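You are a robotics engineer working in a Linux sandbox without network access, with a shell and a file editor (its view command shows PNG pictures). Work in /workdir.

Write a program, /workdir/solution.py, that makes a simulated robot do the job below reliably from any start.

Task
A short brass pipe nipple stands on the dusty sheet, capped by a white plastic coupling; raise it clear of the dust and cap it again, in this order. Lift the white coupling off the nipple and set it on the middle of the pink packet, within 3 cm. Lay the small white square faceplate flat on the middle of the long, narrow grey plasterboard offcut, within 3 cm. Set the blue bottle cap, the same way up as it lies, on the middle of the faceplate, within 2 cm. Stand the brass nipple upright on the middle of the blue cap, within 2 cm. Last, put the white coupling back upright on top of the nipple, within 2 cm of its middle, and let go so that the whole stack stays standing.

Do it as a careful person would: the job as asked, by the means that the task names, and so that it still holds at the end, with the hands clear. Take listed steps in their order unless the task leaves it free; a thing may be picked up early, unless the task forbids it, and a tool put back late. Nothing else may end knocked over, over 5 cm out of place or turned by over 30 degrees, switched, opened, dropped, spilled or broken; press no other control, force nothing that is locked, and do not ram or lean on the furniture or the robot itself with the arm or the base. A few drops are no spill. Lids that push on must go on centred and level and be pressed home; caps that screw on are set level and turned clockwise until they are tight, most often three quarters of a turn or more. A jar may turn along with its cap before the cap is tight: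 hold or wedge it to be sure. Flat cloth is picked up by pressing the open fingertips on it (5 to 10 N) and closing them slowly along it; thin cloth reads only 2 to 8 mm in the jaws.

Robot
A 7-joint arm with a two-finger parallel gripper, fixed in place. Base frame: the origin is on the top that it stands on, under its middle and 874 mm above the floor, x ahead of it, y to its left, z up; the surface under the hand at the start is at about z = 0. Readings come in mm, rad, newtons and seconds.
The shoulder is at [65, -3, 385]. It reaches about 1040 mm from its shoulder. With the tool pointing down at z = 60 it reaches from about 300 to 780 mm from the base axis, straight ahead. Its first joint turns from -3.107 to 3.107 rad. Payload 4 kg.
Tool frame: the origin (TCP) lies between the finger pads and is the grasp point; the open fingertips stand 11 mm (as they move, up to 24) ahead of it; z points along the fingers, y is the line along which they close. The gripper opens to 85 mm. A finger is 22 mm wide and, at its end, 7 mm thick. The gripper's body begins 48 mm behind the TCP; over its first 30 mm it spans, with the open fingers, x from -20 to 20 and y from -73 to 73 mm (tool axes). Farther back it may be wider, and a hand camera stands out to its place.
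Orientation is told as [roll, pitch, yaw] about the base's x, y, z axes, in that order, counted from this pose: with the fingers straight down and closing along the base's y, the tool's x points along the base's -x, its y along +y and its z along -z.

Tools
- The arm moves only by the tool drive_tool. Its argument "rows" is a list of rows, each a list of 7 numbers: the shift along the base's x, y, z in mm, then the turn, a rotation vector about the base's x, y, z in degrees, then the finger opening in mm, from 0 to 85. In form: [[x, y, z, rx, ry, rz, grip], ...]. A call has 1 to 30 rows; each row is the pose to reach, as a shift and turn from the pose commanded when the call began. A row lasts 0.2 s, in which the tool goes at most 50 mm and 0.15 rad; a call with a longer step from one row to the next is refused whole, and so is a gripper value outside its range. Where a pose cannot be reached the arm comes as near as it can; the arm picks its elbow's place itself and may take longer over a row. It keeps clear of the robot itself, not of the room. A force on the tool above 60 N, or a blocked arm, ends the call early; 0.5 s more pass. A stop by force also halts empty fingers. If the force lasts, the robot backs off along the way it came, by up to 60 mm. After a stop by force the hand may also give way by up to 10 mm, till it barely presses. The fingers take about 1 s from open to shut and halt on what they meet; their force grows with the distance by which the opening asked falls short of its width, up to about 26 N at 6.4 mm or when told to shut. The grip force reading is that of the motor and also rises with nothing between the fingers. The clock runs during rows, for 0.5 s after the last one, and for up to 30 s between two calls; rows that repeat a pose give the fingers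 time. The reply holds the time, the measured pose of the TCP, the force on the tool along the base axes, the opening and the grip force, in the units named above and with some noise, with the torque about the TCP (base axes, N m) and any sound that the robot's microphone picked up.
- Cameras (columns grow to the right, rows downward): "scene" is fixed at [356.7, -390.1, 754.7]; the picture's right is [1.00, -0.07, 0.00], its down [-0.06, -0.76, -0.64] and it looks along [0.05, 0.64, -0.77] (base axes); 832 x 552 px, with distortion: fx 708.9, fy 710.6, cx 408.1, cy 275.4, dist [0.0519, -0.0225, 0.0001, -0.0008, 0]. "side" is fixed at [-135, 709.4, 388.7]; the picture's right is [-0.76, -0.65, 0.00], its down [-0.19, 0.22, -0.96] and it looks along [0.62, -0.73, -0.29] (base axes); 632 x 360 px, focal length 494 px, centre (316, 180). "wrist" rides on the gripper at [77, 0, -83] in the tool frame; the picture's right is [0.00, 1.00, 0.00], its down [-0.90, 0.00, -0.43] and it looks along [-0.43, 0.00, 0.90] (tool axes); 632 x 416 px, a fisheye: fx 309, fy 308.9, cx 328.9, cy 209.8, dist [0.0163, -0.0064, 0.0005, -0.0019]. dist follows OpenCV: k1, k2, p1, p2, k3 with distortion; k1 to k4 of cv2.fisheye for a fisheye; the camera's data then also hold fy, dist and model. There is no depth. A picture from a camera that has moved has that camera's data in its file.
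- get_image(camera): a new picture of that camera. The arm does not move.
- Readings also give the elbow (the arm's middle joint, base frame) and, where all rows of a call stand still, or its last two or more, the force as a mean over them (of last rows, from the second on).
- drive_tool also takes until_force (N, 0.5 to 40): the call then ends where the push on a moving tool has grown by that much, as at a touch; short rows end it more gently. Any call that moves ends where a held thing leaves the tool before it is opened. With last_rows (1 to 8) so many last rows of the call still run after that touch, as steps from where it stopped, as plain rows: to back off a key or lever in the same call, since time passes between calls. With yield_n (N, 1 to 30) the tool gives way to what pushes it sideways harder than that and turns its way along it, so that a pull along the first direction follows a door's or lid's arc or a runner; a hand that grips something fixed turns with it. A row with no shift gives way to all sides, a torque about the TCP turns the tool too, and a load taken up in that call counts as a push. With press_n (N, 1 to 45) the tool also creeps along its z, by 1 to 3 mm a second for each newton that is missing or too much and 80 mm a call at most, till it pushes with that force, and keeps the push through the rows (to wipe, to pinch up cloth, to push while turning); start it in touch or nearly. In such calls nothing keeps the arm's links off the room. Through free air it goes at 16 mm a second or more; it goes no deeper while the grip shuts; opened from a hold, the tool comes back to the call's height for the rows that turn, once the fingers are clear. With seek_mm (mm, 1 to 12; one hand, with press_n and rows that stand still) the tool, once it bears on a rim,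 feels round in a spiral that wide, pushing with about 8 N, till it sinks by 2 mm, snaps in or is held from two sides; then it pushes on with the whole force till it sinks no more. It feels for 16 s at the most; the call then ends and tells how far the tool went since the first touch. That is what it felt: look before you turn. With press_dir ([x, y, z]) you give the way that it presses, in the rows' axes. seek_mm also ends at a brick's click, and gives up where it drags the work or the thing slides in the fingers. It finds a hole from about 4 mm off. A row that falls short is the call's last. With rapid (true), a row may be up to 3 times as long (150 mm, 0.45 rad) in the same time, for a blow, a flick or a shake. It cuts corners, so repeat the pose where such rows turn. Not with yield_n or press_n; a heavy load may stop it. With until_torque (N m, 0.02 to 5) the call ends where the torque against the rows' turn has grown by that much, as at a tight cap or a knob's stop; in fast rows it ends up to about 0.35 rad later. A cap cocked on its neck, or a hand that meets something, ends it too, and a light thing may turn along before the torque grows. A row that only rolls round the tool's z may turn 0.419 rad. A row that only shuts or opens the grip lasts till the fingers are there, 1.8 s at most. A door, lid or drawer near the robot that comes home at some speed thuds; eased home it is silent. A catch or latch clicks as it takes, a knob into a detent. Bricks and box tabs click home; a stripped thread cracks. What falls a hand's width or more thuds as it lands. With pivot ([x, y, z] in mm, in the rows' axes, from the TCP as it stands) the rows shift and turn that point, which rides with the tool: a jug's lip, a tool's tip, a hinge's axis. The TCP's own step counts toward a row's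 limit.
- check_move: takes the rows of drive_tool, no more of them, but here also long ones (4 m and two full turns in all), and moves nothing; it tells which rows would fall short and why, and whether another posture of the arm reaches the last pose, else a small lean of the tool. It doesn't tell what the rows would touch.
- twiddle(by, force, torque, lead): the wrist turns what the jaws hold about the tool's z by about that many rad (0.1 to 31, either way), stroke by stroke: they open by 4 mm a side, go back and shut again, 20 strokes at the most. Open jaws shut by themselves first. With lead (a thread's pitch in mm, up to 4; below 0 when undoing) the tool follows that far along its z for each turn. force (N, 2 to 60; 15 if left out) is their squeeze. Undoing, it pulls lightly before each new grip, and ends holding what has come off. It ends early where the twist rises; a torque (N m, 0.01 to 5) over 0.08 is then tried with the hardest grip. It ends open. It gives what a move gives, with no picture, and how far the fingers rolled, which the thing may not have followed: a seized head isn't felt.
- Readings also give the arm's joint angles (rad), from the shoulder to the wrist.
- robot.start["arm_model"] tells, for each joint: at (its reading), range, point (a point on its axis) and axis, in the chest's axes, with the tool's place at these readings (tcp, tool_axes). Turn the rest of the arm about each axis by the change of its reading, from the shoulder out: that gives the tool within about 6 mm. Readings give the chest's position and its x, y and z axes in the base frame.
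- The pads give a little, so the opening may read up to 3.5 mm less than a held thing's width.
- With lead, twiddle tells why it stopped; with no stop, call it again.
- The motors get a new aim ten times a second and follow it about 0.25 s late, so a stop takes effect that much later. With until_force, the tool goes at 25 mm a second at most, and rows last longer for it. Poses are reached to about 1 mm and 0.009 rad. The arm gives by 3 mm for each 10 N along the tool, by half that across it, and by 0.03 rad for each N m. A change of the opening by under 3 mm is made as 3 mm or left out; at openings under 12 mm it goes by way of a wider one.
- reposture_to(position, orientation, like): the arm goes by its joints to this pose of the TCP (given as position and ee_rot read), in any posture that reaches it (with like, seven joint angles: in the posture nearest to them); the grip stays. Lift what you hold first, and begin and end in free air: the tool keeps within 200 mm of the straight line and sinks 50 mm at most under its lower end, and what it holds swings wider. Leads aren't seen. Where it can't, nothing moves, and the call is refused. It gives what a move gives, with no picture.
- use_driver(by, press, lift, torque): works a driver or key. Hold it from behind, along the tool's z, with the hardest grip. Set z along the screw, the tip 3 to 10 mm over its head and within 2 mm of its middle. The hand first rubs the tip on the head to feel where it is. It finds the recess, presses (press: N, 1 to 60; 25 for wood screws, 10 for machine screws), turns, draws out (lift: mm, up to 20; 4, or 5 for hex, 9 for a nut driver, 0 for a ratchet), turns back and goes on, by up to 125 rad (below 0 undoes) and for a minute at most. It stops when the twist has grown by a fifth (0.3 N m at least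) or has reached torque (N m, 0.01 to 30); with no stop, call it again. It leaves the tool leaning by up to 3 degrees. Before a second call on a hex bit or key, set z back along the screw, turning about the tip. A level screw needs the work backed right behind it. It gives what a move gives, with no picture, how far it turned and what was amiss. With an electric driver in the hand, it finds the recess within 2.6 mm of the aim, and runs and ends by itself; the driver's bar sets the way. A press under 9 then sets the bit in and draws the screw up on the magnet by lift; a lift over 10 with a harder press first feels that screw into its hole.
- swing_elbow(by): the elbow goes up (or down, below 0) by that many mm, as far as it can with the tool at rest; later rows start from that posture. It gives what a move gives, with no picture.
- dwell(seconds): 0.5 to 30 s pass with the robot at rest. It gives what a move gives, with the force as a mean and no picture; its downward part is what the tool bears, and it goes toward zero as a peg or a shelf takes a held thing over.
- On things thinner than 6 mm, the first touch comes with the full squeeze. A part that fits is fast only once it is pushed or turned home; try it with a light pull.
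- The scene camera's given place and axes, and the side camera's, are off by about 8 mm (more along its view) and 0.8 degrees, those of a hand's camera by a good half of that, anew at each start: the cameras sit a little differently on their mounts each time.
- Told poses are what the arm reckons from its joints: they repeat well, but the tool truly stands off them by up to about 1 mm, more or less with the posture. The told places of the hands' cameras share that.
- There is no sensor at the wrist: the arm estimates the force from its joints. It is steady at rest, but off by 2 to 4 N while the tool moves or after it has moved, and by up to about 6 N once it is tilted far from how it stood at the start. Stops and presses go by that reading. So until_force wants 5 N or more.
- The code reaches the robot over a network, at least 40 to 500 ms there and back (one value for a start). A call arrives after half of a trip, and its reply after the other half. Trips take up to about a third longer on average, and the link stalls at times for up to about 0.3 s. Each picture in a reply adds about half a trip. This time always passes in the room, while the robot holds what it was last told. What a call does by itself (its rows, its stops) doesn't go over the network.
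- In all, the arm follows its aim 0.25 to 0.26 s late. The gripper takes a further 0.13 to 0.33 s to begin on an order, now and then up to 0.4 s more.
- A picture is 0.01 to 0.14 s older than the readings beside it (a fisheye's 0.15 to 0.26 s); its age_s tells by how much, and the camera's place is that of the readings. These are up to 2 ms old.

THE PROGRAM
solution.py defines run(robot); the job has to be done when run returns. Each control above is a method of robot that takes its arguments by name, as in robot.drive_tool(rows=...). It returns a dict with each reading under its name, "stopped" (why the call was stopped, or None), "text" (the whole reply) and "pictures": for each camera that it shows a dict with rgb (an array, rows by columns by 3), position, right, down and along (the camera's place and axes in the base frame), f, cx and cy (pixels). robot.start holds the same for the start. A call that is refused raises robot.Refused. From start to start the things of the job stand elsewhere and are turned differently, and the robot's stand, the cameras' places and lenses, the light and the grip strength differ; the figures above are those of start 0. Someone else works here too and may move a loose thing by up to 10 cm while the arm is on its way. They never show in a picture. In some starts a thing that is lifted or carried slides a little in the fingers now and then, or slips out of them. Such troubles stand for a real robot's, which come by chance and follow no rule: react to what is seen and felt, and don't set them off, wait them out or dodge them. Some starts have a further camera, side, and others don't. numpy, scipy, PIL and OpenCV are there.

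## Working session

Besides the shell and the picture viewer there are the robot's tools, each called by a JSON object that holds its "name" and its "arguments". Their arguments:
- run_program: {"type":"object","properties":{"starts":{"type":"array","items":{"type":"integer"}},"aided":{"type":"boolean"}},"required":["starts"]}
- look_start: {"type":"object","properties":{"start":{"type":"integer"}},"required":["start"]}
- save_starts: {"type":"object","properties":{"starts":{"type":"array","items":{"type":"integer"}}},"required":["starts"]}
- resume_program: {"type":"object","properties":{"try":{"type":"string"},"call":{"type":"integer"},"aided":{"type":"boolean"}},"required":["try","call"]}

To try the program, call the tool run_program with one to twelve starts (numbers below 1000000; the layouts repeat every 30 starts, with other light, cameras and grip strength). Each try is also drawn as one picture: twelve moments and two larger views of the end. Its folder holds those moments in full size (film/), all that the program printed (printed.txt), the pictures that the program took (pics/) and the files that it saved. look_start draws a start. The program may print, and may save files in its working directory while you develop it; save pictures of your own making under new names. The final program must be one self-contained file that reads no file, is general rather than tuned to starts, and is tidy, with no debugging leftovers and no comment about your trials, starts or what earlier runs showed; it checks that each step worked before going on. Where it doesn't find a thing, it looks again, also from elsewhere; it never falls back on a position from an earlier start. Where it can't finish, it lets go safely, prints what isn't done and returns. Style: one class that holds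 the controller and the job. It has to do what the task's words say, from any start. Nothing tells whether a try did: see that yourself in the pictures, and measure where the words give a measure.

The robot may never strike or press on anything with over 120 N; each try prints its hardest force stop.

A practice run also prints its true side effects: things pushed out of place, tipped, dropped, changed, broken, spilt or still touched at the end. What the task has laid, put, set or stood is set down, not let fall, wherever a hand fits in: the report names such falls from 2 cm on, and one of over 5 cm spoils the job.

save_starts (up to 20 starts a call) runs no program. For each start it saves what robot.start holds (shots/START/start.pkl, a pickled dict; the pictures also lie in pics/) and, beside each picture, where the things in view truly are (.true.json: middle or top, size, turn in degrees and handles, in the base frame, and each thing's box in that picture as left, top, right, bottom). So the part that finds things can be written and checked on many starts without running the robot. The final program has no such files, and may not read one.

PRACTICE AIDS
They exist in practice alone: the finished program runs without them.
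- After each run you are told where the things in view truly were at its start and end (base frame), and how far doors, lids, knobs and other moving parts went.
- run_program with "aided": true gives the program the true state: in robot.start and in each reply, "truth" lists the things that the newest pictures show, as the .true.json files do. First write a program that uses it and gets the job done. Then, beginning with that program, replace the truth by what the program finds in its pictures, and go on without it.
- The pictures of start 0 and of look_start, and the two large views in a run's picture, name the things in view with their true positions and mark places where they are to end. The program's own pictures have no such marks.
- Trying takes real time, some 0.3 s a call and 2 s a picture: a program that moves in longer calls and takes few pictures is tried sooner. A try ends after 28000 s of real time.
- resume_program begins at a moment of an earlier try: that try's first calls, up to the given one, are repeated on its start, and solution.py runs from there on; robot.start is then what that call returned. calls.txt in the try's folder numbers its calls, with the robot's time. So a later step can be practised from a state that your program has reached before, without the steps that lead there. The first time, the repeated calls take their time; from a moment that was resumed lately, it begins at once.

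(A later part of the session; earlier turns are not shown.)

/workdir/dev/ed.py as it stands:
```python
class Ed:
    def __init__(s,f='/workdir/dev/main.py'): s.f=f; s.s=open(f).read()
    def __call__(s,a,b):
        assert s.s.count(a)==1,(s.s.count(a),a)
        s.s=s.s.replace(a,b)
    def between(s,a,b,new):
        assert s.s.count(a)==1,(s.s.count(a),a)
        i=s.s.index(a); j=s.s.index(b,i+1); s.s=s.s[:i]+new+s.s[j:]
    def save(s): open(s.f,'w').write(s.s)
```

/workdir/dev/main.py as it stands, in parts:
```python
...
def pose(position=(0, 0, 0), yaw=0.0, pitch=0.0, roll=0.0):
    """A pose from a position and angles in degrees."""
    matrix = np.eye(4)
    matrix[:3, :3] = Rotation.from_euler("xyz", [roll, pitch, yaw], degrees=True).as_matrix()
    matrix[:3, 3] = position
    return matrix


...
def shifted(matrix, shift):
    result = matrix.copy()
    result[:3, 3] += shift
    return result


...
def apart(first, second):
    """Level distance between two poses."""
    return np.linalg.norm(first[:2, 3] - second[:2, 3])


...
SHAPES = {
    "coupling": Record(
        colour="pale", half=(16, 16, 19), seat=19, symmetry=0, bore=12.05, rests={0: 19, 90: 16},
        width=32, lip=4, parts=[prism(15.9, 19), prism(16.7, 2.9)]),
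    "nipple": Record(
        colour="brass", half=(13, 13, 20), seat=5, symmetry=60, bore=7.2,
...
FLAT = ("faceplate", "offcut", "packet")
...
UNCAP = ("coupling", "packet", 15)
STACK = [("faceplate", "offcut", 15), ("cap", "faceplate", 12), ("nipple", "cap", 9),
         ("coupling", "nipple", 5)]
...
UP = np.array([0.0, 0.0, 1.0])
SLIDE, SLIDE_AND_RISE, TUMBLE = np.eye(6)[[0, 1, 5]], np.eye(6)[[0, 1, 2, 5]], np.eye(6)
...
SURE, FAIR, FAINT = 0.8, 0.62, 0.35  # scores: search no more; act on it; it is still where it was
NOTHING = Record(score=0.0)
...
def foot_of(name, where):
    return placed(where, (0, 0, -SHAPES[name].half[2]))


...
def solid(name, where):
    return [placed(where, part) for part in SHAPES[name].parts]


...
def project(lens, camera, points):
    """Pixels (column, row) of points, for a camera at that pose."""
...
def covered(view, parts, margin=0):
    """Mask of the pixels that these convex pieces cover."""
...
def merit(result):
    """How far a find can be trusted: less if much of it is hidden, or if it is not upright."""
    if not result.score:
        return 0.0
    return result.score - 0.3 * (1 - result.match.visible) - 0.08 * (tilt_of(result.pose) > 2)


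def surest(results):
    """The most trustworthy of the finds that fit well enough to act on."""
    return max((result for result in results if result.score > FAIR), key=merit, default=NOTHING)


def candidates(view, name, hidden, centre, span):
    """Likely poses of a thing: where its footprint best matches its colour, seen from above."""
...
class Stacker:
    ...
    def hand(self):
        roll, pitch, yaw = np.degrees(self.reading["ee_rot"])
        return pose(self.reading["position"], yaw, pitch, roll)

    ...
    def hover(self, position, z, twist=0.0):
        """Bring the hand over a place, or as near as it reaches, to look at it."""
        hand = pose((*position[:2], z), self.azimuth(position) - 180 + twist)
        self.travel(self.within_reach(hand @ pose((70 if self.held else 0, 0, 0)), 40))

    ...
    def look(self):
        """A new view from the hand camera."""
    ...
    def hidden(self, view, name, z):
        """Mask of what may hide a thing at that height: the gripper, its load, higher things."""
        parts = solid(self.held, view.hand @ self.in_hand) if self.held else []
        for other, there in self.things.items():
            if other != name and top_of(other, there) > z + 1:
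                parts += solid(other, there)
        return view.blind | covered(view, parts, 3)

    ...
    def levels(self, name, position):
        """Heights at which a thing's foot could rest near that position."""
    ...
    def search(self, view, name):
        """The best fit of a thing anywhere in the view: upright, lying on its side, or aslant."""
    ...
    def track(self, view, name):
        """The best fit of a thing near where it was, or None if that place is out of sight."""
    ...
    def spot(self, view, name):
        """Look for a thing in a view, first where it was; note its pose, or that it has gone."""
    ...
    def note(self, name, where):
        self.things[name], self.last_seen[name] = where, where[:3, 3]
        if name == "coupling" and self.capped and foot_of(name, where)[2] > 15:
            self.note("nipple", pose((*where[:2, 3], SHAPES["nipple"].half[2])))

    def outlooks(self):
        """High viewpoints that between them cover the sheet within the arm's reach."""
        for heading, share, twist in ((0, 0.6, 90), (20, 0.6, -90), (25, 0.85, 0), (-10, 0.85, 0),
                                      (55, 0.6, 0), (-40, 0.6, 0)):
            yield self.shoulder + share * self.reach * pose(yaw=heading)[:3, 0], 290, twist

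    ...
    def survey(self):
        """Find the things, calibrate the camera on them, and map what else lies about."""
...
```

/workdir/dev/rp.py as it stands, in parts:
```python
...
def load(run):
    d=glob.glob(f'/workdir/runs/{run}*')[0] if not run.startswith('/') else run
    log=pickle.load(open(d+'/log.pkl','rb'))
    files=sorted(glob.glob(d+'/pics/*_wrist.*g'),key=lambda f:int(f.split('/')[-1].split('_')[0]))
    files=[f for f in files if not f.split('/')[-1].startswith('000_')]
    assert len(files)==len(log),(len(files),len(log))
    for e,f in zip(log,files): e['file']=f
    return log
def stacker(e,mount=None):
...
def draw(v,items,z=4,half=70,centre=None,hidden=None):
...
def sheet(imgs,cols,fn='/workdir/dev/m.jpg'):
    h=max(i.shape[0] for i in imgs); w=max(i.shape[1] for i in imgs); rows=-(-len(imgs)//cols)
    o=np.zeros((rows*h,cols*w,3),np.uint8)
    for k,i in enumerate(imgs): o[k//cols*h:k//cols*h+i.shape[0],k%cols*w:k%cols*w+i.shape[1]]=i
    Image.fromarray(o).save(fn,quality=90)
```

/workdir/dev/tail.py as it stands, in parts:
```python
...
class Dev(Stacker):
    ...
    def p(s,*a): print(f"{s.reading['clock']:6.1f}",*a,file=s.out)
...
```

```bash
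cd /workdir/dev; python3 - <<'E'
from ed import Ed
e=Ed()
e.between('''    def spot(self, view, name):''','''    def note(self''','''    def spot(self, view, name):
        """Look for a known thing, first where it was; note its pose, or that it has gone."""
        known, tracked = self.things[name], self.track(view, name)
        result = tracked or NOTHING
        needed = FAINT if tracked and apart(tracked.pose, known) < 2 else FAIR
        if result.score < SURE:
            found = self.search(view, name)
            if found.score > result.score + 0.05 and (
                    merit(found) > SURE or apart(found.pose, known) < 25):
                result = found
        if result.score >= needed:
            self.note(name, result.pose)
            return result
        if tracked:
            del self.things[name]
        return None

''')
e('''            if merit(best) > 0.72:
''','''            if merit(best) > 0.7:
''')
e.save()
E
grep -n "spot(" main.py
cat > t14.py <<'E'
"""replay the survey with the present code"""
from rp import *
import time
from multiprocessing import Pool
def one(d):
    L=load(d); k=next(i for i,e in enumerate(L) if e['cal'] and len(e['things'])>=5); T=L[k]['things']
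    n=k-5; t0=time.time()
    s,_=stacker(L[0]); s.capped=True; s.things={}
    finds={name:M.NOTHING for name in (*M.FLAT[::-1],'cap','coupling')}; views=[]
    for i in range(n):
        v=stacker(L[i])[1]; views.append(v)
        for name in finds:
            finds[name]=M.surest([finds[name],s.search(v,name)])
            if finds[name] is not M.NOTHING: s.note(name,finds[name].pose)
    f=lambda name,r: f'{name[:3]} {M.merit(r):.2f}'+('' if r.score and M.apart(r.pose,T[name])<25 else ' BAD')
    o=f'{d[-3:]} n{n} pre '+' '.join(f(*x) for x in finds.items())
    s.things={}; s.mount=L[k]['mount']; s.calibrated=True
    for v in views: v.camera=v.hand@s.mount
    o+=' | '
    for name in finds:
        b=M.surest(s.search(v,name) for v in views)
        if M.merit(b)>0.7: s.note(name,b.pose)
        o+=f' {M.merit(b):.2f}'+('' if b.score and np.linalg.norm((b.pose-T[name])[:3,3])<4 else ' BAD')
    return o+f' {"nipple" in s.things} {time.time()-t0:.0f}s'
if __name__=='__main__':
    runs=sorted(sum([glob.glob(f'/workdir/runs/{p}*') for p in sys.argv[1].split(',')],[]))
    with Pool(2) as p: print('\n'.join(p.map(one,runs,1)))
E
time python3 t14.py 011,012,013
```

```text
720:    def spot(self, view, name):
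896:        return bool(self.spot(self.look(), name)) and np.linalg.norm(
991:            if self.spot(view, base) and np.linalg.norm((self.things[base] - where)[:3, 3]) < 10:
1017:        if not self.spot(view, name):
1035:            if not sleeve and not (self.spot(view, base) and apart(self.things[base], before) < 5):
1047:            self.spot(view, base)
1130:                self.spot(view, name)
114 n2 pre pac 0.99 off 1.00 fac 0.99 cap 1.00 cou 0.98 |  0.99 0.99 0.99 1.00 0.97 True 2s
115 n2 pre pac 1.00 off 0.98 fac 1.00 cap 1.00 cou 0.89 |  1.00 0.93 1.00 1.00 0.89 True 3s
116 n2 pre pac 0.99 off 0.93 fac 1.00 cap 1.00 cou 0.89 |  0.99 0.93 1.00 1.00 0.92 True 2s
117 n2 pre pac 0.99 off 0.97 fac 1.00 cap 1.00 cou 1.00 |  1.00 0.97 0.99 1.00 1.00 True 2s
118 n2 pre pac 0.99 off 1.00 fac 1.00 cap 1.00 cou 1.00 |  0.99 0.98 1.00 1.00 1.00 True 2s
119 n2 pre pac 1.00 off 0.92 fac 1.00 cap 1.00 cou 1.00 |  1.00 0.91 0.98 1.00 1.00 True 3s
120 n2 pre pac 1.00 off 0.99 fac 1.00 cap 1.00 cou 0.92 |  1.00 0.96 0.99 1.00 0.93 True 2s
121 n2 pre pac 0.99 off 0.99 fac 1.00 cap 1.00 cou 0.94 |  0.99 0.99 1.00 1.00 0.95 True 2s
122 n2 pre pac 0.99 off 0.97 fac 1.00 cap 1.00 cou 0.93 |  0.99 0.97 1.00 1.00 0.93 True 3s
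123 n2 pre pac 0.99 off 1.00 fac 1.00 cap 0.99 cou 0.99 |  0.99 0.99 1.00 1.00 1.00 True 2s
124 n2 pre pac 0.99 off 0.90 fac 0.99 cap 1.00 cou 0.87 |  0.99 0.90 0.99 1.00 0.88 True 2s
125 n2 pre pac 0.99 off 0.99 fac 1.00 cap 1.00 cou 0.99 |  0.99 0.99 1.00 1.00 0.99 True 2s
126 n2 pre pac 0.99 off 0.96 fac 1.00 cap 1.00 cou 0.93 |  0.99 0.96 1.00 1.00 0.93 True 2s
127 n2 pre pac 1.00 off 0.91 fac 1.00 cap 1.00 cou 0.92 |  0.99 0.91 1.00 1.00 0.92 True 2s
128 n2 pre pac 1.00 off 1.00 fac 1.00 cap 1.00 cou 0.96 |  0.99 1.00 1.00 0.99 0.96 True 2s
129 n2 pre pac 0.99 off 1.00 fac 1.00 cap 1.00 cou 0.94 |  0.99 1.00 0.99 1.00 0.93 True 2s
130 n2 pre pac 0.99 off 0.99 fac 1.00 cap 1.00 cou 0.89 |  0.99 1.00 1.00 1.00 0.89 True 2s
131 n2 pre pac 0.99 off 1.00 fac 1.00 cap 1.00 cou 0.93 |  0.99 1.00 1.00 1.00 0.94 True 2s
132 n2 pre pac 0.99 off 0.93 fac 1.00 cap 0.99 cou 0.89 |  0.99 0.94 1.00 1.00 0.91 True 2s
133 n2 pre pac 1.00 off 0.98 fac 1.00 cap 1.00 cou 0.91 |  0.99 0.98 1.00 1.00 0.91 True 2s
134 n2 pre pac 0.99 off 0.88 fac 1.00 cap 1.00 cou 0.98 |  0.99 0.88 1.00 1.00 0.98 True 2s
135 n2 pre pac 0.99 off 0.94 fac 1.00 cap 1.00 cou 0.95 |  0.99 0.94 0.99 1.00 0.95 True 2s
136 n2 pre pac 1.00 off 0.94 fac 1.00 cap 1.00 cou 1.00 |  1.00 0.91 0.99 1.00 1.00 True 2s
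137 n2 pre pac 1.00 off 1.00 fac 0.97 cap 1.00 cou 0.93 |  1.00 0.99 0.97 1.00 0.93 True 2s
138 n2 pre pac 0.99 off 0.94 fac 1.00 cap 1.00 cou 1.00 |  0.99 0.96 1.00 1.00 0.99 True 2s
139 n2 pre pac 0.99 off 1.00 fac 0.99 cap 1.00 cou 0.95 |  0.99 1.00 0.97 1.00 0.95 True 2s
140 n2 pre pac 0.99 off 1.00 fac 1.00 cap 1.00 cou 0.95 |  0.99 1.00 0.99 1.00 0.96 True 2s
141 n2 pre pac 1.00 off 0.98 fac 1.00 cap 0.99 cou 0.93 |  1.00 0.91 1.00 1.00 0.94 True 2s
142 n2 pre pac 0.99 off 0.97 fac 0.98 cap 1.00 cou 0.99 |  0.99 0.96 0.98 1.00 1.00 True 2s
143 n2 pre pac 1.00 off 0.98 fac 1.00 cap 1.00 cou 0.98 |  1.00 0.98 1.00 1.00 0.98 True 2s
144 n2 pre pac 0.99 off 1.00 fac 0.98 cap 1.00 cou 0.88 |  0.99 1.00 0.98 1.00 0.88 True 2s
145 n2 pre pac 0.99 off 0.97 fac 1.00 cap 0.99 cou 0.90 |  0.99 0.94 1.00 1.00 0.90 True 2s
146 n2 pre pac 1.00 off 0.97 fac 1.00 cap 1.00 cou 0.94 |  1.00 0.97 1.00 1.00 0.94 True 2s
147 n2 pre pac 0.99 off 0.95 fac 1.00 cap 1.00 cou 0.91 |  0.99 0.98 0.99 1.00 0.91 True 2s
148 n2 pre pac 0.99 off 1.00 fac 1.00 cap 1.00 cou 0.95 |  0.99 0.99 1.00 1.00 0.96 True 2s
149 n2 pre pac 1.00 off 0.90 fac 1.00 cap 1.00 cou 0.96 |  0.99 0.84 0.99 1.00 0.96 True 2s
real	0m43.870s
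user	1m24.876s
sys	0m1.907s
```

```bash
cd /workdir/dev; python3 - <<'E'
from ed import Ed
e=Ed()
e('''        levels = [0.0]
        if name == "coupling" and self.capped:
            levels.append(SHAPES["nipple"].half[2] + SHAPES["nipple"].seat)
''','''        levels = [0.0]
        if name == "coupling" and self.capped:
            return levels + [SHAPES["nipple"].half[2] + SHAPES["nipple"].seat]
''')
e('''self.capped and foot_of(name, where)[2] > 15:''','''self.capped and foot_of(name, where)[2] > 20:''')
e('''        self.capped &= name != "coupling"
''','')
e('''        sleeved = (name == "coupling" and "nipple"''','''        self.capped &= name != "coupling"
        sleeved = (name == "coupling" and "nipple"''')
e.save()
e=Ed('/workdir/dev/t7.py')
e('''            r=s.spot(v,name); w''','''            r=s.spot(v,name) if name in s.things else s.search(v,name)
            if r is M.NOTHING: r=None
            w''')
e('''s,v=cache[n];''','''s,v=cache[n]; s.capped=n<11;''')
e.save()
E
sed -i 's/^            w,sc/            w,sc/' t7.py; time python3 t7.py 010,013 200 2>&1 | tail -70
```

```text
('hold', 'cap') 96 [0.85 0.87 0.92 0.99]
('hold', 'coupling') 196 [0.45 0.7  0.78 0.87]
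('hold', 'faceplate') 98 [0.67 0.78 0.9  0.95]
('hold', 'nipple') 99 [0.64 0.91 0.93 0.95]
('spot', 'cap') 194 [0.84 0.85 0.91 0.97]
('spot', 'coupling') 223 [0.   0.71 0.82 0.9 ]
('spot', 'faceplate') 203 [0.73 0.8  0.89 0.99]
('spot', 'nipple') 133 [0.66 0.79 0.86 0.93]
('spot', 'offcut') 100 [0.75 0.82 0.96 0.99]
('spot', 'packet') 91 [0.87 0.88 0.89 0.92]
010_start10 44 spot coupling old 0.74 new 0.74 [ 9.1 56.9 -3.5] tilt 90/0 0.7s
010_start10 45 spot coupling old 0.75 new 0.00 [0. 0. 0.] tilt -1/0 0.6s
010_start10 49 hold coupling old 0.45 new 0.45 [1.3 0.3 0.5] tilt 0/0 0.2s
010_start7 36 spot nipple old 0.74 new 0.92 [ 0.4  0.1 -0.4] tilt 74/106 0.2s
010_start7 37 spot nipple old 0.80 new 0.80 [-0.1  0.3 -3. ] tilt 90/106 0.8s
010_start7 38 spot nipple old 0.67 new 0.75 [ 0.5 -0.1 -0.4] tilt 74/106 0.8s
010_start7 39 spot nipple old 0.58 new 0.66 [ 0.5 -0.3 -0.4] tilt 74/106 0.8s
010_start7 40 hold nipple old 0.64 new 0.64 [ 1.4  0.  -2.6] tilt 90/106 0.0s
013_start144 13 hold coupling old 0.67 new 0.67 [0. 0. 0.] tilt 0/None 0.1s
013_start144 18 hold faceplate old 0.67 new 0.67 [0. 0. 0.] tilt 0/None 0.0s
013_start144 41 spot coupling old 0.64 new 0.64 [0. 0. 0.] tilt 0/None 0.3s
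013_start145 13 hold coupling old 0.66 new 0.66 [0. 0. 0.] tilt 0/None 0.1s
real	0m31.617s
user	1m0.019s
sys	0m0.612s
```

```bash
cd /workdir/dev; cat stage.py; cat inject.py | head -60; cat build.sh
```

```text
import sys,pickle,subprocess
plans=eval(sys.argv[1])
P=[(pickle.load(open(f'/workdir/shots/{k}/start.pkl','rb'))['position'],v) for k,v in plans.items()]
open('/workdir/dev/_inj.py','w').write(open('/workdir/dev/inject.py').read().replace('__PLAN__',repr(P)))
subprocess.run('sh /workdir/dev/build.sh dev/_inj.py',shell=True)


# ==== development: staged slips ====
# start position -> list of (thing, base, share of the carry, tilt in degrees)
STAGED = __PLAN__
class Inj(Dev):
    def __init__(s,robot):
        super().__init__(robot); s.plan=[]; s.base=None
        for p,plan in STAGED:
            if np.linalg.norm(np.subtract(p,robot.start['position']))<2: s.plan=list(plan)
        s.p('PLAN',s.plan)
    def approach(s,base):
        s.base=base
        try: return super().approach(base)
        finally: s.base=None
    def follow(s,path):
        if s.plan and s.held==s.plan[0][0] and s.base==s.plan[0][1]:
            _,_,share,tilt=s.plan.pop(0); s.p('! STAGED SLIP',s.held,share,tilt)
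            k=max(2,int(len(path)*share)) if share<=1 else len(path)
            super().follow(path[:k])
            if share>1: s.go(s.hand@pose((-35+share,0,0)))
            if tilt: s.go(s.hand@pose(pitch=tilt))
            g=s.grip; s.robot.drive_tool(rows=[[0,0,0,0,0,0,min(g+22,85)]]*6)
            s.drive([[0,0,5*i,0,0,0] for i in range(1,4)])
        super().follow(path)
Dev=Inj
cd /workdir; cat dev/main.py dev/tail.py $1 > solution.py; python3 -c "import solution" && echo built
```

```bash
cd /workdir; grep -v drive runs/010_start10/out.txt | awk '/look 40/,/look 52/' | cut -c1-170
```

```text
 178.0  look 40
 178.0    spot 40 coupling [601.7 13.0 39.0] yaw 123.7 tilt 0 score 0.90 vis 1.00 err [0.7 -0.0 -0.0] ttilt 0 0.0s
 181.3  look 41
 181.3    spot 41 coupling [601.8 12.9 39.0] yaw 124.6 tilt 0 score 0.85 vis 1.00 err [0.8 -0.1 -0.0] ttilt 0 0.0s
 186.2  look 42
 186.2    hold 42 coupling [-0.72 0.07 -8.15] tilt 0.0 score 0.90 err [1.0 0.5 0.3] ttilt 0
 186.2 # place nipple 5
 186.2 # approach nipple
 186.2 ! STAGED SLIP coupling 1 0
 196.9 ! approach RuntimeError('the coupling slipped out of the fingers')
 196.9 ! place RuntimeError('the coupling slipped out of the fingers')
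 196.9 # recover 1
 198.7 # review
 200.6  look 43
 200.6    spot 43 nipple [356.5 101.8 59.5] yaw -164.8 tilt 0 score 0.95 vis 1.00 err [0.5 0.8 -0.5] ttilt 0 0.0s
 200.6    spot 43 cap [356.2 101.6 30.5] yaw -163.0 tilt 0 score 0.98 vis 0.68 err [-0.8 0.6 -0.5] ttilt 0 0.0s
 200.6    spot 43 faceplate [356.2 101.6 17.0] yaw 135.3 tilt 0 score 0.91 vis 1.00 err [0.2 0.6 0.0] ttilt 0 0.0s
 200.6    spot 43 offcut [356.2 101.5 6.3] yaw 135.2 tilt 0 score 1.00 vis 0.60 err [0.2 0.5 0.3] ttilt 0 0.0s
 200.6 # find coupling
 202.7  look 44
 202.7    spot 44 coupling [330.1 150.9 37.5] yaw 45.4 tilt 90 score 0.74 vis 1.00 err [9.1 56.9 -3.5] ttilt 0 1.0s
 202.7 # pick coupling
 202.7 # reach_for coupling
 208.8  look 45
 208.8    spot 45 coupling [321.1 94.0 40.5] yaw -0.3 tilt 0 score 0.75 vis 0.84 err [0.1 0.0 -0.5] ttilt 0 0.9s
 208.8 ! reach_for False
 211.0 # reach_for coupling
 214.1  look 46
 214.1    spot 46 coupling [321.6 94.0 40.5] yaw -0.7 tilt 0 score 0.91 vis 0.83 err [0.6 -0.0 -0.5] ttilt 0 0.0s
 218.3  look 47
 218.3    spot 47 coupling [321.6 94.0 40.5] yaw -1.8 tilt 0 score 0.93 vis 0.76 err [0.6 -0.0 -0.5] ttilt 0 0.0s
 221.6  look 48
 221.6    spot 48 coupling [321.5 94.0 40.5] yaw -1.8 tilt 0 score 0.87 vis 0.53 err [0.5 -0.0 -0.5] ttilt 0 0.0s
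 225.8  look 49
 225.8    hold 49 coupling [-0.28 0.06 -7.83] tilt 0.3 score 0.45 err [1.3 0.3 0.6] ttilt 0
 225.8 # place nipple 5
 225.8 # approach nipple
 230.5  look 50
 230.5    hold 50 coupling [0.01 0.03 -8.04] tilt 0.3 score 0.89 err [1.4 0.5 0.9] ttilt 0
 230.5    spot 50 nipple [356.8 101.7 59.5] yaw -164.8 tilt 0 score 0.91 vis 1.00 err [0.8 0.7 -0.5] ttilt 0 0.0s
 232.8  look 51
 232.8    hold 51 coupling [-0.04 0.03 -8.00] tilt 0.3 score 0.90 err [1.0 0.6 0.4] ttilt 0
 243.3 # lower 19
 248.3  look 52
```

```bash
cd /workdir/dev; python3 - <<'E'
from rp import *
L=load('010_start10')
ims=[]
for n in (43,44,45):
    s,v=stacker(L[n]); c=M.project(v.lens,v.camera,np.array([321.5,94,40.]))
    ims.append(draw(v,[],z=3,half=90,centre=c))
    pal=np.uint8(255*v.colours['pale'])[...,None].repeat(3,2); v.raw=pal
    ims.append(draw(v,[],z=3,half=90,centre=c))
    print(n,[g[:2,3].round().tolist() for g in M.candidates(v,'coupling',s.hidden(v,'coupling',np.inf),(*v.hand[:2,3],19),300)])
sheet(ims[0::2]+ims[1::2],3)
E
```

```text
43 [[389.0, 45.0], [415.0, 71.0], [357.0, 63.0], [325.0, 159.0], [299.0, 133.0]]
44 [[389.0, 45.0], [415.0, 71.0], [355.0, 65.0], [325.0, 159.0], [357.0, 139.0]]
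45 [[302.0, 71.0], [56.0, 107.0], [284.0, 29.0], [308.0, 83.0], [388.0, 53.0]]
```

View /workdir/dev/m.jpg

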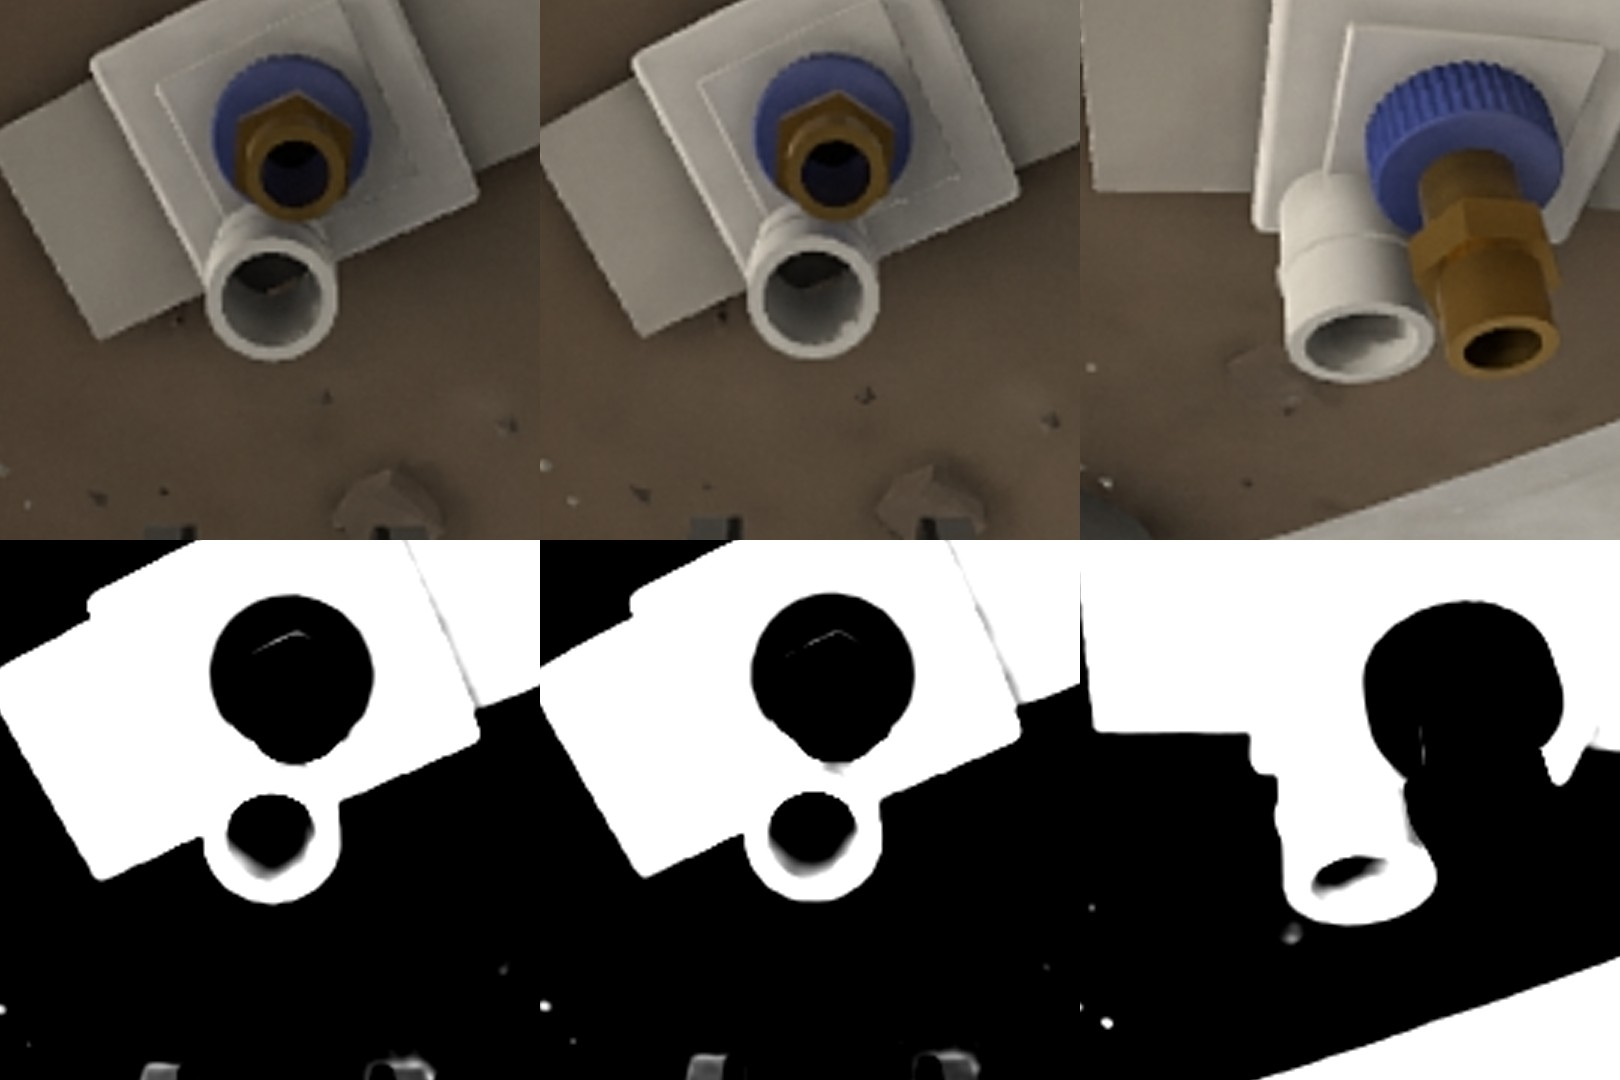

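```bash
cd /workdir/dev; python3 - <<'E'
from ed import Ed
e=Ed()
e('''        guesses = candidates(view, name, self.hidden(view, name, np.inf), centre, span)
''','''        backdrop = [part for other, there in self.things.items() for part in solid(other, there)
                    if name == "coupling" and other in ("faceplate", "offcut")]  # as pale as it is
        ignored = self.hidden(view, name, np.inf) | covered(view, backdrop, 3)
        guesses = candidates(view, name, ignored, centre, span)
''')
e.save()
E
python3 - <<'E'
import sys; sys.path.insert(0,'/workdir/dev')
from rp import *
L=load('010_start10')
for n in (43,44,45,46):
    s,v=stacker(L[n]); s.things.pop('coupling',None)
    r=s.search(v,'coupling'); print(n,round(r.score,2),round(M.merit(r),2),r.score and r.pose[:3,3].round(1))
# final views: coupling on top of the stack, searched afresh
for run in ('013_start138','013_start140','013_start144','013_start147'):
    L=load(run)
    for n in (-2,-1):
        s,v=stacker(L[n]); w=s.things.pop('coupling',None)
        r=s.search(v,'coupling'); print(run,n,round(r.score,2),round(M.merit(r),2),r.score and r.pose[:3,3].round(1),w is not None and w[:3,3].round(1))
E
```

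```text
43 0.96 0.93 [321.3  94.2  40.5]
44 0.92 0.89 [321.4  94.1  40.5]
45 0.75 0.71 [321.1  94.   40.5]
46 0.91 0.86 [321.6  94.   40.5]
013_start138 -2 0.0 0.0 0.0 [431.9 219.4  83.5]
013_start138 -1 0.0 0.0 0.0 [431.4 219.6  83.5]
013_start140 -2 0.0 0.0 0.0 [486.7 147.   83.5]
013_start140 -1 0.0 0.0 0.0 [486.3 146.9  83.5]
013_start144 -2 0.0 0.0 0.0 [387.8 120.4  83.5]
013_start144 -1 0.0 0.0 0.0 [387.  120.7  83.5]
013_start147 -2 0.0 0.0 0.0 [507.2 177.2  83.5]
013_start147 -1 0.0 0.0 0.0 [506.7 177.1  83.5]
```

```bash
cd /workdir/dev; python3 - <<'E'
from ed import Ed
e=Ed()
e.between('''    def search(self, view, name):''','''        best = likest = NOTHING''','''    def guesses(self, view, name):
        """Where a thing may be: where its colour shows, and on the things it belongs on."""
        shape = SHAPES[name]
        backdrop = [part for other, there in self.things.items() for part in solid(other, there)
                    if name == "coupling" and other in ("faceplate", "offcut")]  # as pale as it is
        ignored = self.hidden(view, name, np.inf) | covered(view, backdrop, 3)
        centre, span = (*view.hand[:2, 3], shape.half[2]), min(1.3 * view.camera[2, 3] + 60, 450)
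        return candidates(view, name, ignored, centre, span) + [
            shifted(self.things[base], (SHAPES[base].seat + shape.half[2]) * UP)
            for thing, base, _ in (UNCAP, *STACK) if thing == name and base in self.things]

    def search(self, view, name):
        """The best fit of a thing anywhere in the view: upright, lying on its side, or aslant."""
        freedom = SLIDE if self.calibrated else SLIDE_AND_RISE
''')
e('''product(shape.rests, guesses):''','''product(SHAPES[name].rests, self.guesses(view, name)):''')
e.save()
E
python3 - <<'E'
import sys; sys.path.insert(0,'/workdir/dev')
from rp import *
for run in ('013_start138','013_start140','013_start144','013_start147'):
    L=load(run)
    for n in (-2,-1):
      for name in ('coupling','nipple','cap','faceplate','offcut'):
        s,v=stacker(L[n]); w=s.things.pop(name,None)
        r=s.search(v,name); print(run,n,name,round(r.score,2),round(M.merit(r),2),r.score and (r.pose-w)[:3,3].round(1))
E
python3 t14.py 013
```

```text
013_start138 -2 coupling 0.89 0.89 [-0.5  0.2  0. ]
013_start138 -2 nipple 0.0 0.0 0.0
013_start138 -2 cap 1.0 0.87 [0.1 0.2 0. ]
013_start138 -2 faceplate 1.0 0.94 [0.3 0.1 0. ]
013_start138 -2 offcut 0.99 0.86 [-0.2  0.6  0. ]
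013_start138 -1 coupling 0.87 0.87 [-0.2 -0.2  0. ]
013_start138 -1 nipple 0.0 0.0 0.0
013_start138 -1 cap 0.99 0.86 [-0.1  0.1  0. ]
013_start138 -1 faceplate 0.99 0.92 [ 0.1 -0.1  0. ]
013_start138 -1 offcut 1.0 0.87 [-0.2  0.4  0. ]
013_start140 -2 coupling 0.86 0.86 [-0.4 -0.1  0. ]
013_start140 -2 nipple 0.0 0.0 0.0
013_start140 -2 cap 0.98 0.85 [-0.3 -0.1  0. ]
013_start140 -2 faceplate 0.97 0.92 [ 0.1 -0.   0. ]
013_start140 -2 offcut 0.99 0.87 [ 0.   0.2 -0. ]
013_start140 -1 coupling 0.84 0.84 [0.2 0.1 0. ]
013_start140 -1 nipple 0.0 0.0 0.0
013_start140 -1 cap 0.97 0.84 [-0.1  0.1  0. ]
013_start140 -1 faceplate 0.99 0.94 [0.4 0.2 0. ]
013_start140 -1 offcut 1.0 0.88 [0.2 0.4 0. ]
013_start144 -2 coupling 0.83 0.83 [-0.8  0.3  0. ]
013_start144 -2 nipple 0.0 0.0 0.0
013_start144 -2 cap 0.96 0.83 [-0.4  0.1  0. ]
013_start144 -2 faceplate 0.99 0.94 [-0.6  0.2  0. ]
013_start144 -2 offcut 1.0 0.86 [-0.2  0.4 -0. ]
013_start144 -1 coupling 0.82 0.82 [ 0.1 -0.1  0. ]
013_start144 -1 nipple 0.0 0.0 0.0
013_start144 -1 cap 0.9 0.76 [-0.4  0.1  0. ]
013_start144 -1 faceplate 0.99 0.93 [-0.5  0.2  0. ]
013_start144 -1 offcut 1.0 0.87 [-0.   0.4 -0. ]
013_start147 -2 coupling 0.86 0.86 [-0.5 -0.1  0. ]
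013_start147 -2 nipple 0.0 0.0 0.0
013_start147 -2 cap 0.96 0.83 [ 0.3 -0.1  0. ]
013_start147 -2 faceplate 1.0 0.95 [-0.   0.1  0. ]
013_start147 -2 offcut 1.0 0.87 [-0.1  0.2  0. ]
013_start147 -1 coupling 0.87 0.87 [-0.3  0.1  0. ]
013_start147 -1 nipple 0.0 0.0 0.0
013_start147 -1 cap 0.93 0.79 [-0. -0.  0.]
013_start147 -1 faceplate 1.0 0.95 [-0.2  0.2  0. ]
013_start147 -1 offcut 1.0 0.87 [-0.3  0.3  0. ]
138 n2 pre pac 0.99 off 0.94 fac 1.00 cap 1.00 cou 1.00 |  0.99 0.96 1.00 1.00 0.99 True 2s
139 n2 pre pac 0.99 off 1.00 fac 0.99 cap 1.00 cou 0.95 |  0.99 1.00 0.97 1.00 0.95 True 2s
140 n2 pre pac 0.99 off 1.00 fac 1.00 cap 1.00 cou 0.95 |  0.99 1.00 0.99 1.00 0.96 True 2s
141 n2 pre pac 1.00 off 0.98 fac 1.00 cap 0.99 cou 0.93 |  1.00 0.91 1.00 1.00 0.94 True 2s
142 n2 pre pac 0.99 off 0.97 fac 0.98 cap 1.00 cou 0.99 |  0.99 0.96 0.98 1.00 1.00 True 3s
143 n2 pre pac 1.00 off 0.98 fac 1.00 cap 1.00 cou 0.98 |  1.00 0.98 1.00 1.00 0.98 True 3s
144 n2 pre pac 0.99 off 1.00 fac 0.98 cap 1.00 cou 0.88 |  0.99 1.00 0.98 1.00 0.88 True 2s
145 n2 pre pac 0.99 off 0.97 fac 1.00 cap 0.99 cou 0.90 |  0.99 0.94 1.00 1.00 0.90 True 2s
146 n2 pre pac 1.00 off 0.97 fac 1.00 cap 1.00 cou 0.94 |  1.00 0.97 1.00 1.00 0.94 True 2s
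147 n2 pre pac 0.99 off 0.97 fac 1.00 cap 1.00 cou 0.91 |  0.99 0.98 0.99 1.00 0.91 True 2s
148 n2 pre pac 0.99 off 1.00 fac 1.00 cap 1.00 cou 0.95 |  0.99 0.99 1.00 1.00 0.96 True 2s
149 n2 pre pac 1.00 off 0.90 fac 1.00 cap 1.00 cou 0.96 |  0.99 0.84 0.99 1.00 0.96 True 2s
```

```bash
cd /workdir/dev; python3 - <<'E'
from ed import Ed
e=Ed('/workdir/dev/inject.py')
if 'TOUR' not in e.s:
    e('''    def approach(s,base):''','''    def survey(s):
        if s.plan and s.plan[0]=='TOUR':
            s.plan.pop(0)
            for vp in s.outlooks(): s.hover(*vp); s.look()
        super().survey()
    def approach(s,base):''')
    e.save()
E
python3 stage.py "{24:['TOUR',('coupling','packet',0.5,0)],25:['TOUR',('nipple','cap',1,0)],26:[('coupling','packet',0.3,25)],27:[('cap','faceplate',1,0),('coupling','nipple',0.5,0)],28:[('faceplate','offcut',1,0)],29:['TOUR',('nipple','cap',0.5,30)],10:[('coupling','nipple',1,0)],1:[('faceplate','offcut',0.8,0),('cap','faceplate',0.7,20)]}"; ls /workdir/shots | tr '\n' ' '; awk 'length>100' main.py
```

```text
built
0 1 10 11 12 13 14 15 16 17 18 19 2 20 21 22 23 24 25 26 27 28 29 3 30 31 32 33 34 35 36 37 38 39 4 5 6 7 8 9 
```

{"name": "run_program", "arguments": {"starts": [24,25,26,27,28,29,10,1], "aided": true}}

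```text
start 24: the program ran to its end; ended at 291 s after 175 calls; force stops 0; side effects: none; picture: runs/014_start24/film.png
truly, at the start (base frame, mm): white pipe coupling middle [750.0, 220.0, 44.0], turned 180.0 degrees; wall plug packet middle [570.0, -12.0, 10.0], turned -69.0 degrees; blank faceplate middle [421.0, -62.0, 5.0], turned 65.0 degrees; plasterboard offcut middle [385.0, 122.0, 6.0], turned -180.0 degrees; bottle cap middle [685.0, 106.0, 9.0], turned -179.0 degrees; brass nipple middle [750.0, 220.0, 20.0], turned 180.0 degrees
truly, at the end (base frame, mm): white pipe coupling middle [385.0, 123.0, 84.0], turned -148.0 degrees; wall plug packet middle [570.0, -12.0, 10.0], turned -69.0 degrees; blank faceplate middle [385.0, 122.0, 17.0], turned 0.0 degrees; plasterboard offcut middle [385.0, 122.0, 6.0], turned -180.0 degrees; bottle cap middle [386.0, 122.0, 30.0], turned -178.0 degrees; brass nipple middle [386.0, 122.0, 59.0], turned -165.0 degrees; plaster flake middle [240.0, 19.0, 3.0], turned -113.0 degrees; plaster flake middle [160.0, 120.0, 3.0], turned -71.0 degrees; red-tipped batten middle [400.0, 413.0, 29.0], turned -159.0 degrees
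truly, parts that move: drywall screw gun clutch ring turns from 0 (shut) to 360 (open) degrees: 0 at the start, 0 to 0 on the way, 0 at the end
Trying again: row 1 steps farther than a row can; nothing moved.
Done: the stack stands, with the coupling back on the nipple.

start 25: the program ran to its end; ended at 275 s after 165 calls; force stops 0; side effects: none; picture: runs/014_start25/film.png
truly, at the start (base frame, mm): white pipe coupling middle [750.0, 220.0, 44.0], turned 180.0 degrees; wall plug packet middle [670.0, 18.0, 10.0], turned 116.0 degrees; blank faceplate middle [403.0, -6.0, 5.0], turned -84.0 degrees; plasterboard offcut middle [348.0, 149.0, 6.0], turned 151.0 degrees; bottle cap middle [674.0, 173.0, 9.0], turned -78.0 degrees; brass nipple middle [750.0, 220.0, 20.0], turned 180.0 degrees; red-tipped batten middle [400.0, 413.0, 29.0], turned -159.0 degrees
truly, at the end (base frame, mm): white pipe coupling middle [350.0, 151.0, 84.0], turned -134.0 degrees; wall plug packet middle [670.0, 18.0, 10.0], turned 116.0 degrees; blank faceplate middle [348.0, 149.0, 17.0], turned -118.0 degrees; plasterboard offcut middle [348.0, 149.0, 6.0], turned 151.0 degrees; bottle cap middle [350.0, 150.0, 30.0], turned -61.0 degrees; brass nipple middle [350.0, 151.0, 59.0], turned -149.0 degrees; plaster flake middle [240.0, 19.0, 3.0], turned -113.0 degrees; plaster flake middle [160.0, 120.0, 3.0], turned -71.0 degrees; red-tipped batten middle [400.0, 413.0, 29.0], turned -159.0 degrees
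truly, parts that move: drywall screw gun clutch ring turns from 0 (shut) to 360 (open) degrees: 0 at the start, 0 to 0 on the way, 0 at the end; moisture meter switch turns from 0 (shut) to 90 (open) degrees: 0 at the start, 0 to 0 on the way, 0 at the end
Trying again: the nipple slipped out of the fingers.
Done: the stack stands, with the coupling back on the nipple.

start 26: the program ran to its end; ended at 262 s after 157 calls; force stops 0; side effects: none; picture: runs/014_start26/film.png
truly, at the start (base frame, mm): white pipe coupling middle [750.0, 220.0, 44.0], turned 180.0 degrees; wall plug packet middle [621.0, -25.0, 10.0], turned -177.0 degrees; blank faceplate middle [470.0, 15.0, 5.0], turned -91.0 degrees; plasterboard offcut middle [480.0, 220.0, 6.0], turned 180.0 degrees; bottle cap middle [712.0, 76.0, 9.0], turned -100.0 degrees; brass nipple middle [750.0, 220.0, 20.0], turned 180.0 degrees; red-tipped batten middle [400.0, 412.0, 29.0], turned -159.0 degrees
truly, at the end (base frame, mm): white pipe coupling middle [481.0, 220.0, 84.0], turned 69.0 degrees; wall plug packet middle [621.0, -25.0, 10.0], turned -177.0 degrees; blank faceplate middle [481.0, 220.0, 17.0], turned -90.0 degrees; plasterboard offcut middle [480.0, 220.0, 6.0], turned 180.0 degrees; bottle cap middle [481.0, 220.0, 30.0], turned -71.0 degrees; brass nipple middle [481.0, 220.0, 59.0], turned -150.0 degrees; red-tipped batten middle [400.0, 412.0, 29.0], turned -159.0 degrees; plaster flake middle [240.0, 19.0, 3.0], turned -113.0 degrees; plaster flake middle [160.0, 120.0, 3.0], turned -71.0 degrees
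Trying again: the coupling slipped out of the fingers.
Done: the stack stands, with the coupling back on the nipple.

start 27: the program ran to its end; ended at 314 s after 166 calls; force stops 0; side effects: none; picture: runs/014_start27/film.png
truly, at the start (base frame, mm): white pipe coupling middle [750.0, 220.0, 44.0], turned 180.0 degrees; wall plug packet middle [489.0, 41.0, 10.0], turned -17.0 degrees; blank faceplate middle [359.0, 49.0, 5.0], turned -24.0 degrees; plasterboard offcut middle [507.0, 176.0, 6.0], turned -178.0 degrees; bottle cap middle [674.0, 142.0, 9.0], turned 119.0 degrees; brass nipple middle [750.0, 220.0, 20.0], turned 180.0 degrees; red-tipped batten middle [400.0, 412.0, 29.0], turned -159.0 degrees; black pipe socket middle [124.0, 545.0, 29.0], turned 180.0 degrees; black waste pipe middle [423.0, 697.0, 36.0], turned 180.0 degrees; plaster flake middle [160.0, 120.0, 3.0], turned -71.0 degrees
truly, at the end (base frame, mm): white pipe coupling middle [507.0, 176.0, 84.0], turned -128.0 degrees; wall plug packet middle [489.0, 41.0, 10.0], turned -17.0 degrees; blank faceplate middle [509.0, 175.0, 17.0], turned 1.0 degrees; plasterboard offcut middle [507.0, 176.0, 6.0], turned -178.0 degrees; bottle cap middle [508.0, 176.0, 30.0], turned 121.0 degrees; brass nipple middle [507.0, 176.0, 59.0], turned -164.0 degrees; red-tipped batten middle [400.0, 412.0, 29.0], turned -159.0 degrees; plaster flake middle [240.0, 19.0, 3.0], turned -113.0 degrees; plaster flake middle [160.0, 120.0, 3.0], turned -71.0 degrees; work gloves middle [903.0, 40.0, 13.0], turned 0.0 degrees
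Trying again: the cap slipped out of the fingers.
Trying again: the coupling slipped out of the fingers.
Done: the stack stands, with the coupling back on the nipple.

start 28: the program ran to its end; ended at 269 s after 153 calls; force stops 0; side effects: none; picture: runs/014_start28/film.png
truly, at the start (base frame, mm): white pipe coupling middle [700.0, 220.0, 44.0], turned 180.0 degrees; wall plug packet middle [589.0, 18.0, 10.0], turned 42.0 degrees; blank faceplate middle [415.0, -31.0, 5.0], turned -71.0 degrees; plasterboard offcut middle [339.0, 101.0, 6.0], turned 23.0 degrees; bottle cap middle [644.0, 177.0, 9.0], turned -130.0 degrees; brass nipple middle [700.0, 220.0, 20.0], turned 180.0 degrees; plaster flake middle [190.0, 19.0, 3.0], turned -113.0 degrees; red-tipped batten middle [350.0, 413.0, 29.0], turned -159.0 degrees; plaster flake middle [110.0, 120.0, 3.0], turned -71.0 degrees
truly, at the end (base frame, mm): white pipe coupling middle [338.0, 102.0, 84.0], turned 145.0 degrees; wall plug packet middle [589.0, 18.0, 10.0], turned 41.0 degrees; blank faceplate middle [339.0, 101.0, 17.0], turned -67.0 degrees; plasterboard offcut middle [339.0, 101.0, 6.0], turned 23.0 degrees; bottle cap middle [339.0, 101.0, 30.0], turned -123.0 degrees; brass nipple middle [338.0, 102.0, 59.0], turned 158.0 degrees; plaster flake middle [190.0, 19.0, 3.0], turned -113.0 degrees; plaster flake middle [110.0, 120.0, 3.0], turned -71.0 degrees; red-tipped batten middle [350.0, 413.0, 29.0], turned -159.0 degrees
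truly, parts that move: drywall screw gun clutch ring turns from 0 (shut) to 360 (open) degrees: 0 at the start, 0 to 0 on the way, 0 at the end
Trying again: the faceplate slipped out of the fingers.
Done: the stack stands, with the coupling back on the nipple.

start 29: the program ran to its end; ended at 327 s after 193 calls; force stops 0; side effects: none; picture: runs/014_start29/film.png
truly, at the start (base frame, mm): white pipe coupling middle [700.0, 220.0, 44.0], turned 180.0 degrees; wall plug packet middle [539.0, -59.0, 10.0], turned 105.0 degrees; blank faceplate middle [364.0, -28.0, 5.0], turned -70.0 degrees; plasterboard offcut middle [374.0, 125.0, 6.0], turned -113.0 degrees; bottle cap middle [476.0, 107.0, 9.0], turned -14.0 degrees; brass nipple middle [700.0, 220.0, 20.0], turned 180.0 degrees
truly, at the end (base frame, mm): white pipe coupling middle [373.0, 124.0, 83.0], turned -135.0 degrees; wall plug packet middle [539.0, -59.0, 10.0], turned 106.0 degrees; blank faceplate middle [374.0, 125.0, 17.0], turned 67.0 degrees; plasterboard offcut middle [374.0, 125.0, 6.0], turned -113.0 degrees; bottle cap middle [374.0, 125.0, 30.0], turned -6.0 degrees; brass nipple middle [374.0, 124.0, 59.0], turned 82.0 degrees; plaster flake middle [190.0, 19.0, 3.0], turned -113.0 degrees; plaster flake middle [110.0, 120.0, 3.0], turned -71.0 degrees; red-tipped batten middle [350.0, 412.0, 29.0], turned -159.0 degrees
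truly, parts that move: drywall screw gun clutch ring turns from 0 (shut) to 360 (open) degrees: 0 at the start, 0 to 0 on the way, 0 at the end
Trying again: the nipple slipped out of the fingers.
Done: the stack stands, with the coupling back on the nipple.

start 10: the program ran to its end; ended at 251 s after 152 calls; force stops 0; side effects: none; picture: runs/014_start10/film.png
truly, at the start (base frame, mm): white pipe coupling middle [750.0, 220.0, 44.0], turned 180.0 degrees; wall plug packet middle [601.0, 12.0, 10.0], turned -145.0 degrees; blank faceplate middle [418.0, -44.0, 5.0], turned -4.0 degrees; plasterboard offcut middle [356.0, 101.0, 6.0], turned -45.0 degrees; bottle cap middle [669.0, 168.0, 9.0], turned 107.0 degrees; brass nipple middle [750.0, 220.0, 20.0], turned 180.0 degrees; plaster flake middle [240.0, 19.0, 3.0], turned -113.0 degrees
truly, at the end (base frame, mm): white pipe coupling middle [357.0, 101.0, 84.0], turned 61.0 degrees; wall plug packet middle [601.0, 12.0, 10.0], turned -145.0 degrees; blank faceplate middle [357.0, 101.0, 17.0], turned 45.0 degrees; plasterboard offcut middle [356.0, 101.0, 6.0], turned -45.0 degrees; bottle cap middle [357.0, 101.0, 30.0], turned 106.0 degrees; brass nipple middle [357.0, 101.0, 59.0], turned 165.0 degrees; plaster flake middle [240.0, 19.0, 3.0], turned -113.0 degrees; plaster flake middle [160.0, 120.0, 3.0], turned -71.0 degrees; red-tipped batten middle [400.0, 412.0, 29.0], turned -159.0 degrees
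truly, parts that move: moisture meter switch turns from 0 (shut) to 90 (open) degrees: 0 at the start, 0 to 0 on the way, 0 at the end; far right hatch screw slides from 0 (shut) to 16 (open) mm: 0 at the start, 0 to 0 on the way, 0 at the end
Trying again: the coupling slipped out of the fingers.
Done: the stack stands, with the coupling back on the nipple.

start 1: the program ran to its end; ended at 292 s after 180 calls; force stops 0; side effects: none; picture: runs/014_start1/film.png
truly, at the start (base frame, mm): white pipe coupling middle [750.0, 220.0, 44.0], turned 180.0 degrees; wall plug packet middle [643.0, -28.0, 10.0], turned 173.0 degrees; blank faceplate middle [444.0, 68.0, 5.0], turned -57.0 degrees; plasterboard offcut middle [480.0, 220.0, 6.0], turned 180.0 degrees; bottle cap middle [650.0, 98.0, 9.0], turned 176.0 degrees; brass nipple middle [750.0, 220.0, 20.0], turned 180.0 degrees; red-tipped batten middle [400.0, 412.0, 29.0], turned -159.0 degrees; plaster flake middle [240.0, 19.0, 3.0], turned -113.0 degrees; plaster flake middle [160.0, 120.0, 3.0], turned -71.0 degrees
truly, at the end (base frame, mm): white pipe coupling middle [481.0, 219.0, 84.0], turned -77.0 degrees; wall plug packet middle [643.0, -28.0, 10.0], turned 173.0 degrees; blank faceplate middle [481.0, 220.0, 17.0], turned -91.0 degrees; plasterboard offcut middle [480.0, 219.0, 6.0], turned 179.0 degrees; bottle cap middle [481.0, 220.0, 30.0], turned -121.0 degrees; brass nipple middle [481.0, 219.0, 59.0], turned -151.0 degrees; red-tipped batten middle [400.0, 412.0, 29.0], turned -159.0 degrees; plaster flake middle [240.0, 19.0, 3.0], turned -113.0 degrees; plaster flake middle [160.0, 120.0, 3.0], turned -71.0 degrees
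truly, parts that move: moisture meter switch turns from 0 (shut) to 90 (open) degrees: 0 at the start, 0 to 0 on the way, 0 at the end; drywall screw gun clutch ring turns from 0 (shut) to 360 (open) degrees: 0 at the start, 0 to 0 on the way, 0 at the end
Trying again: the faceplate slipped out of the fingers.
Trying again: the cap slipped out of the fingers.
Done: the stack stands, with the coupling back on the nipple.
```

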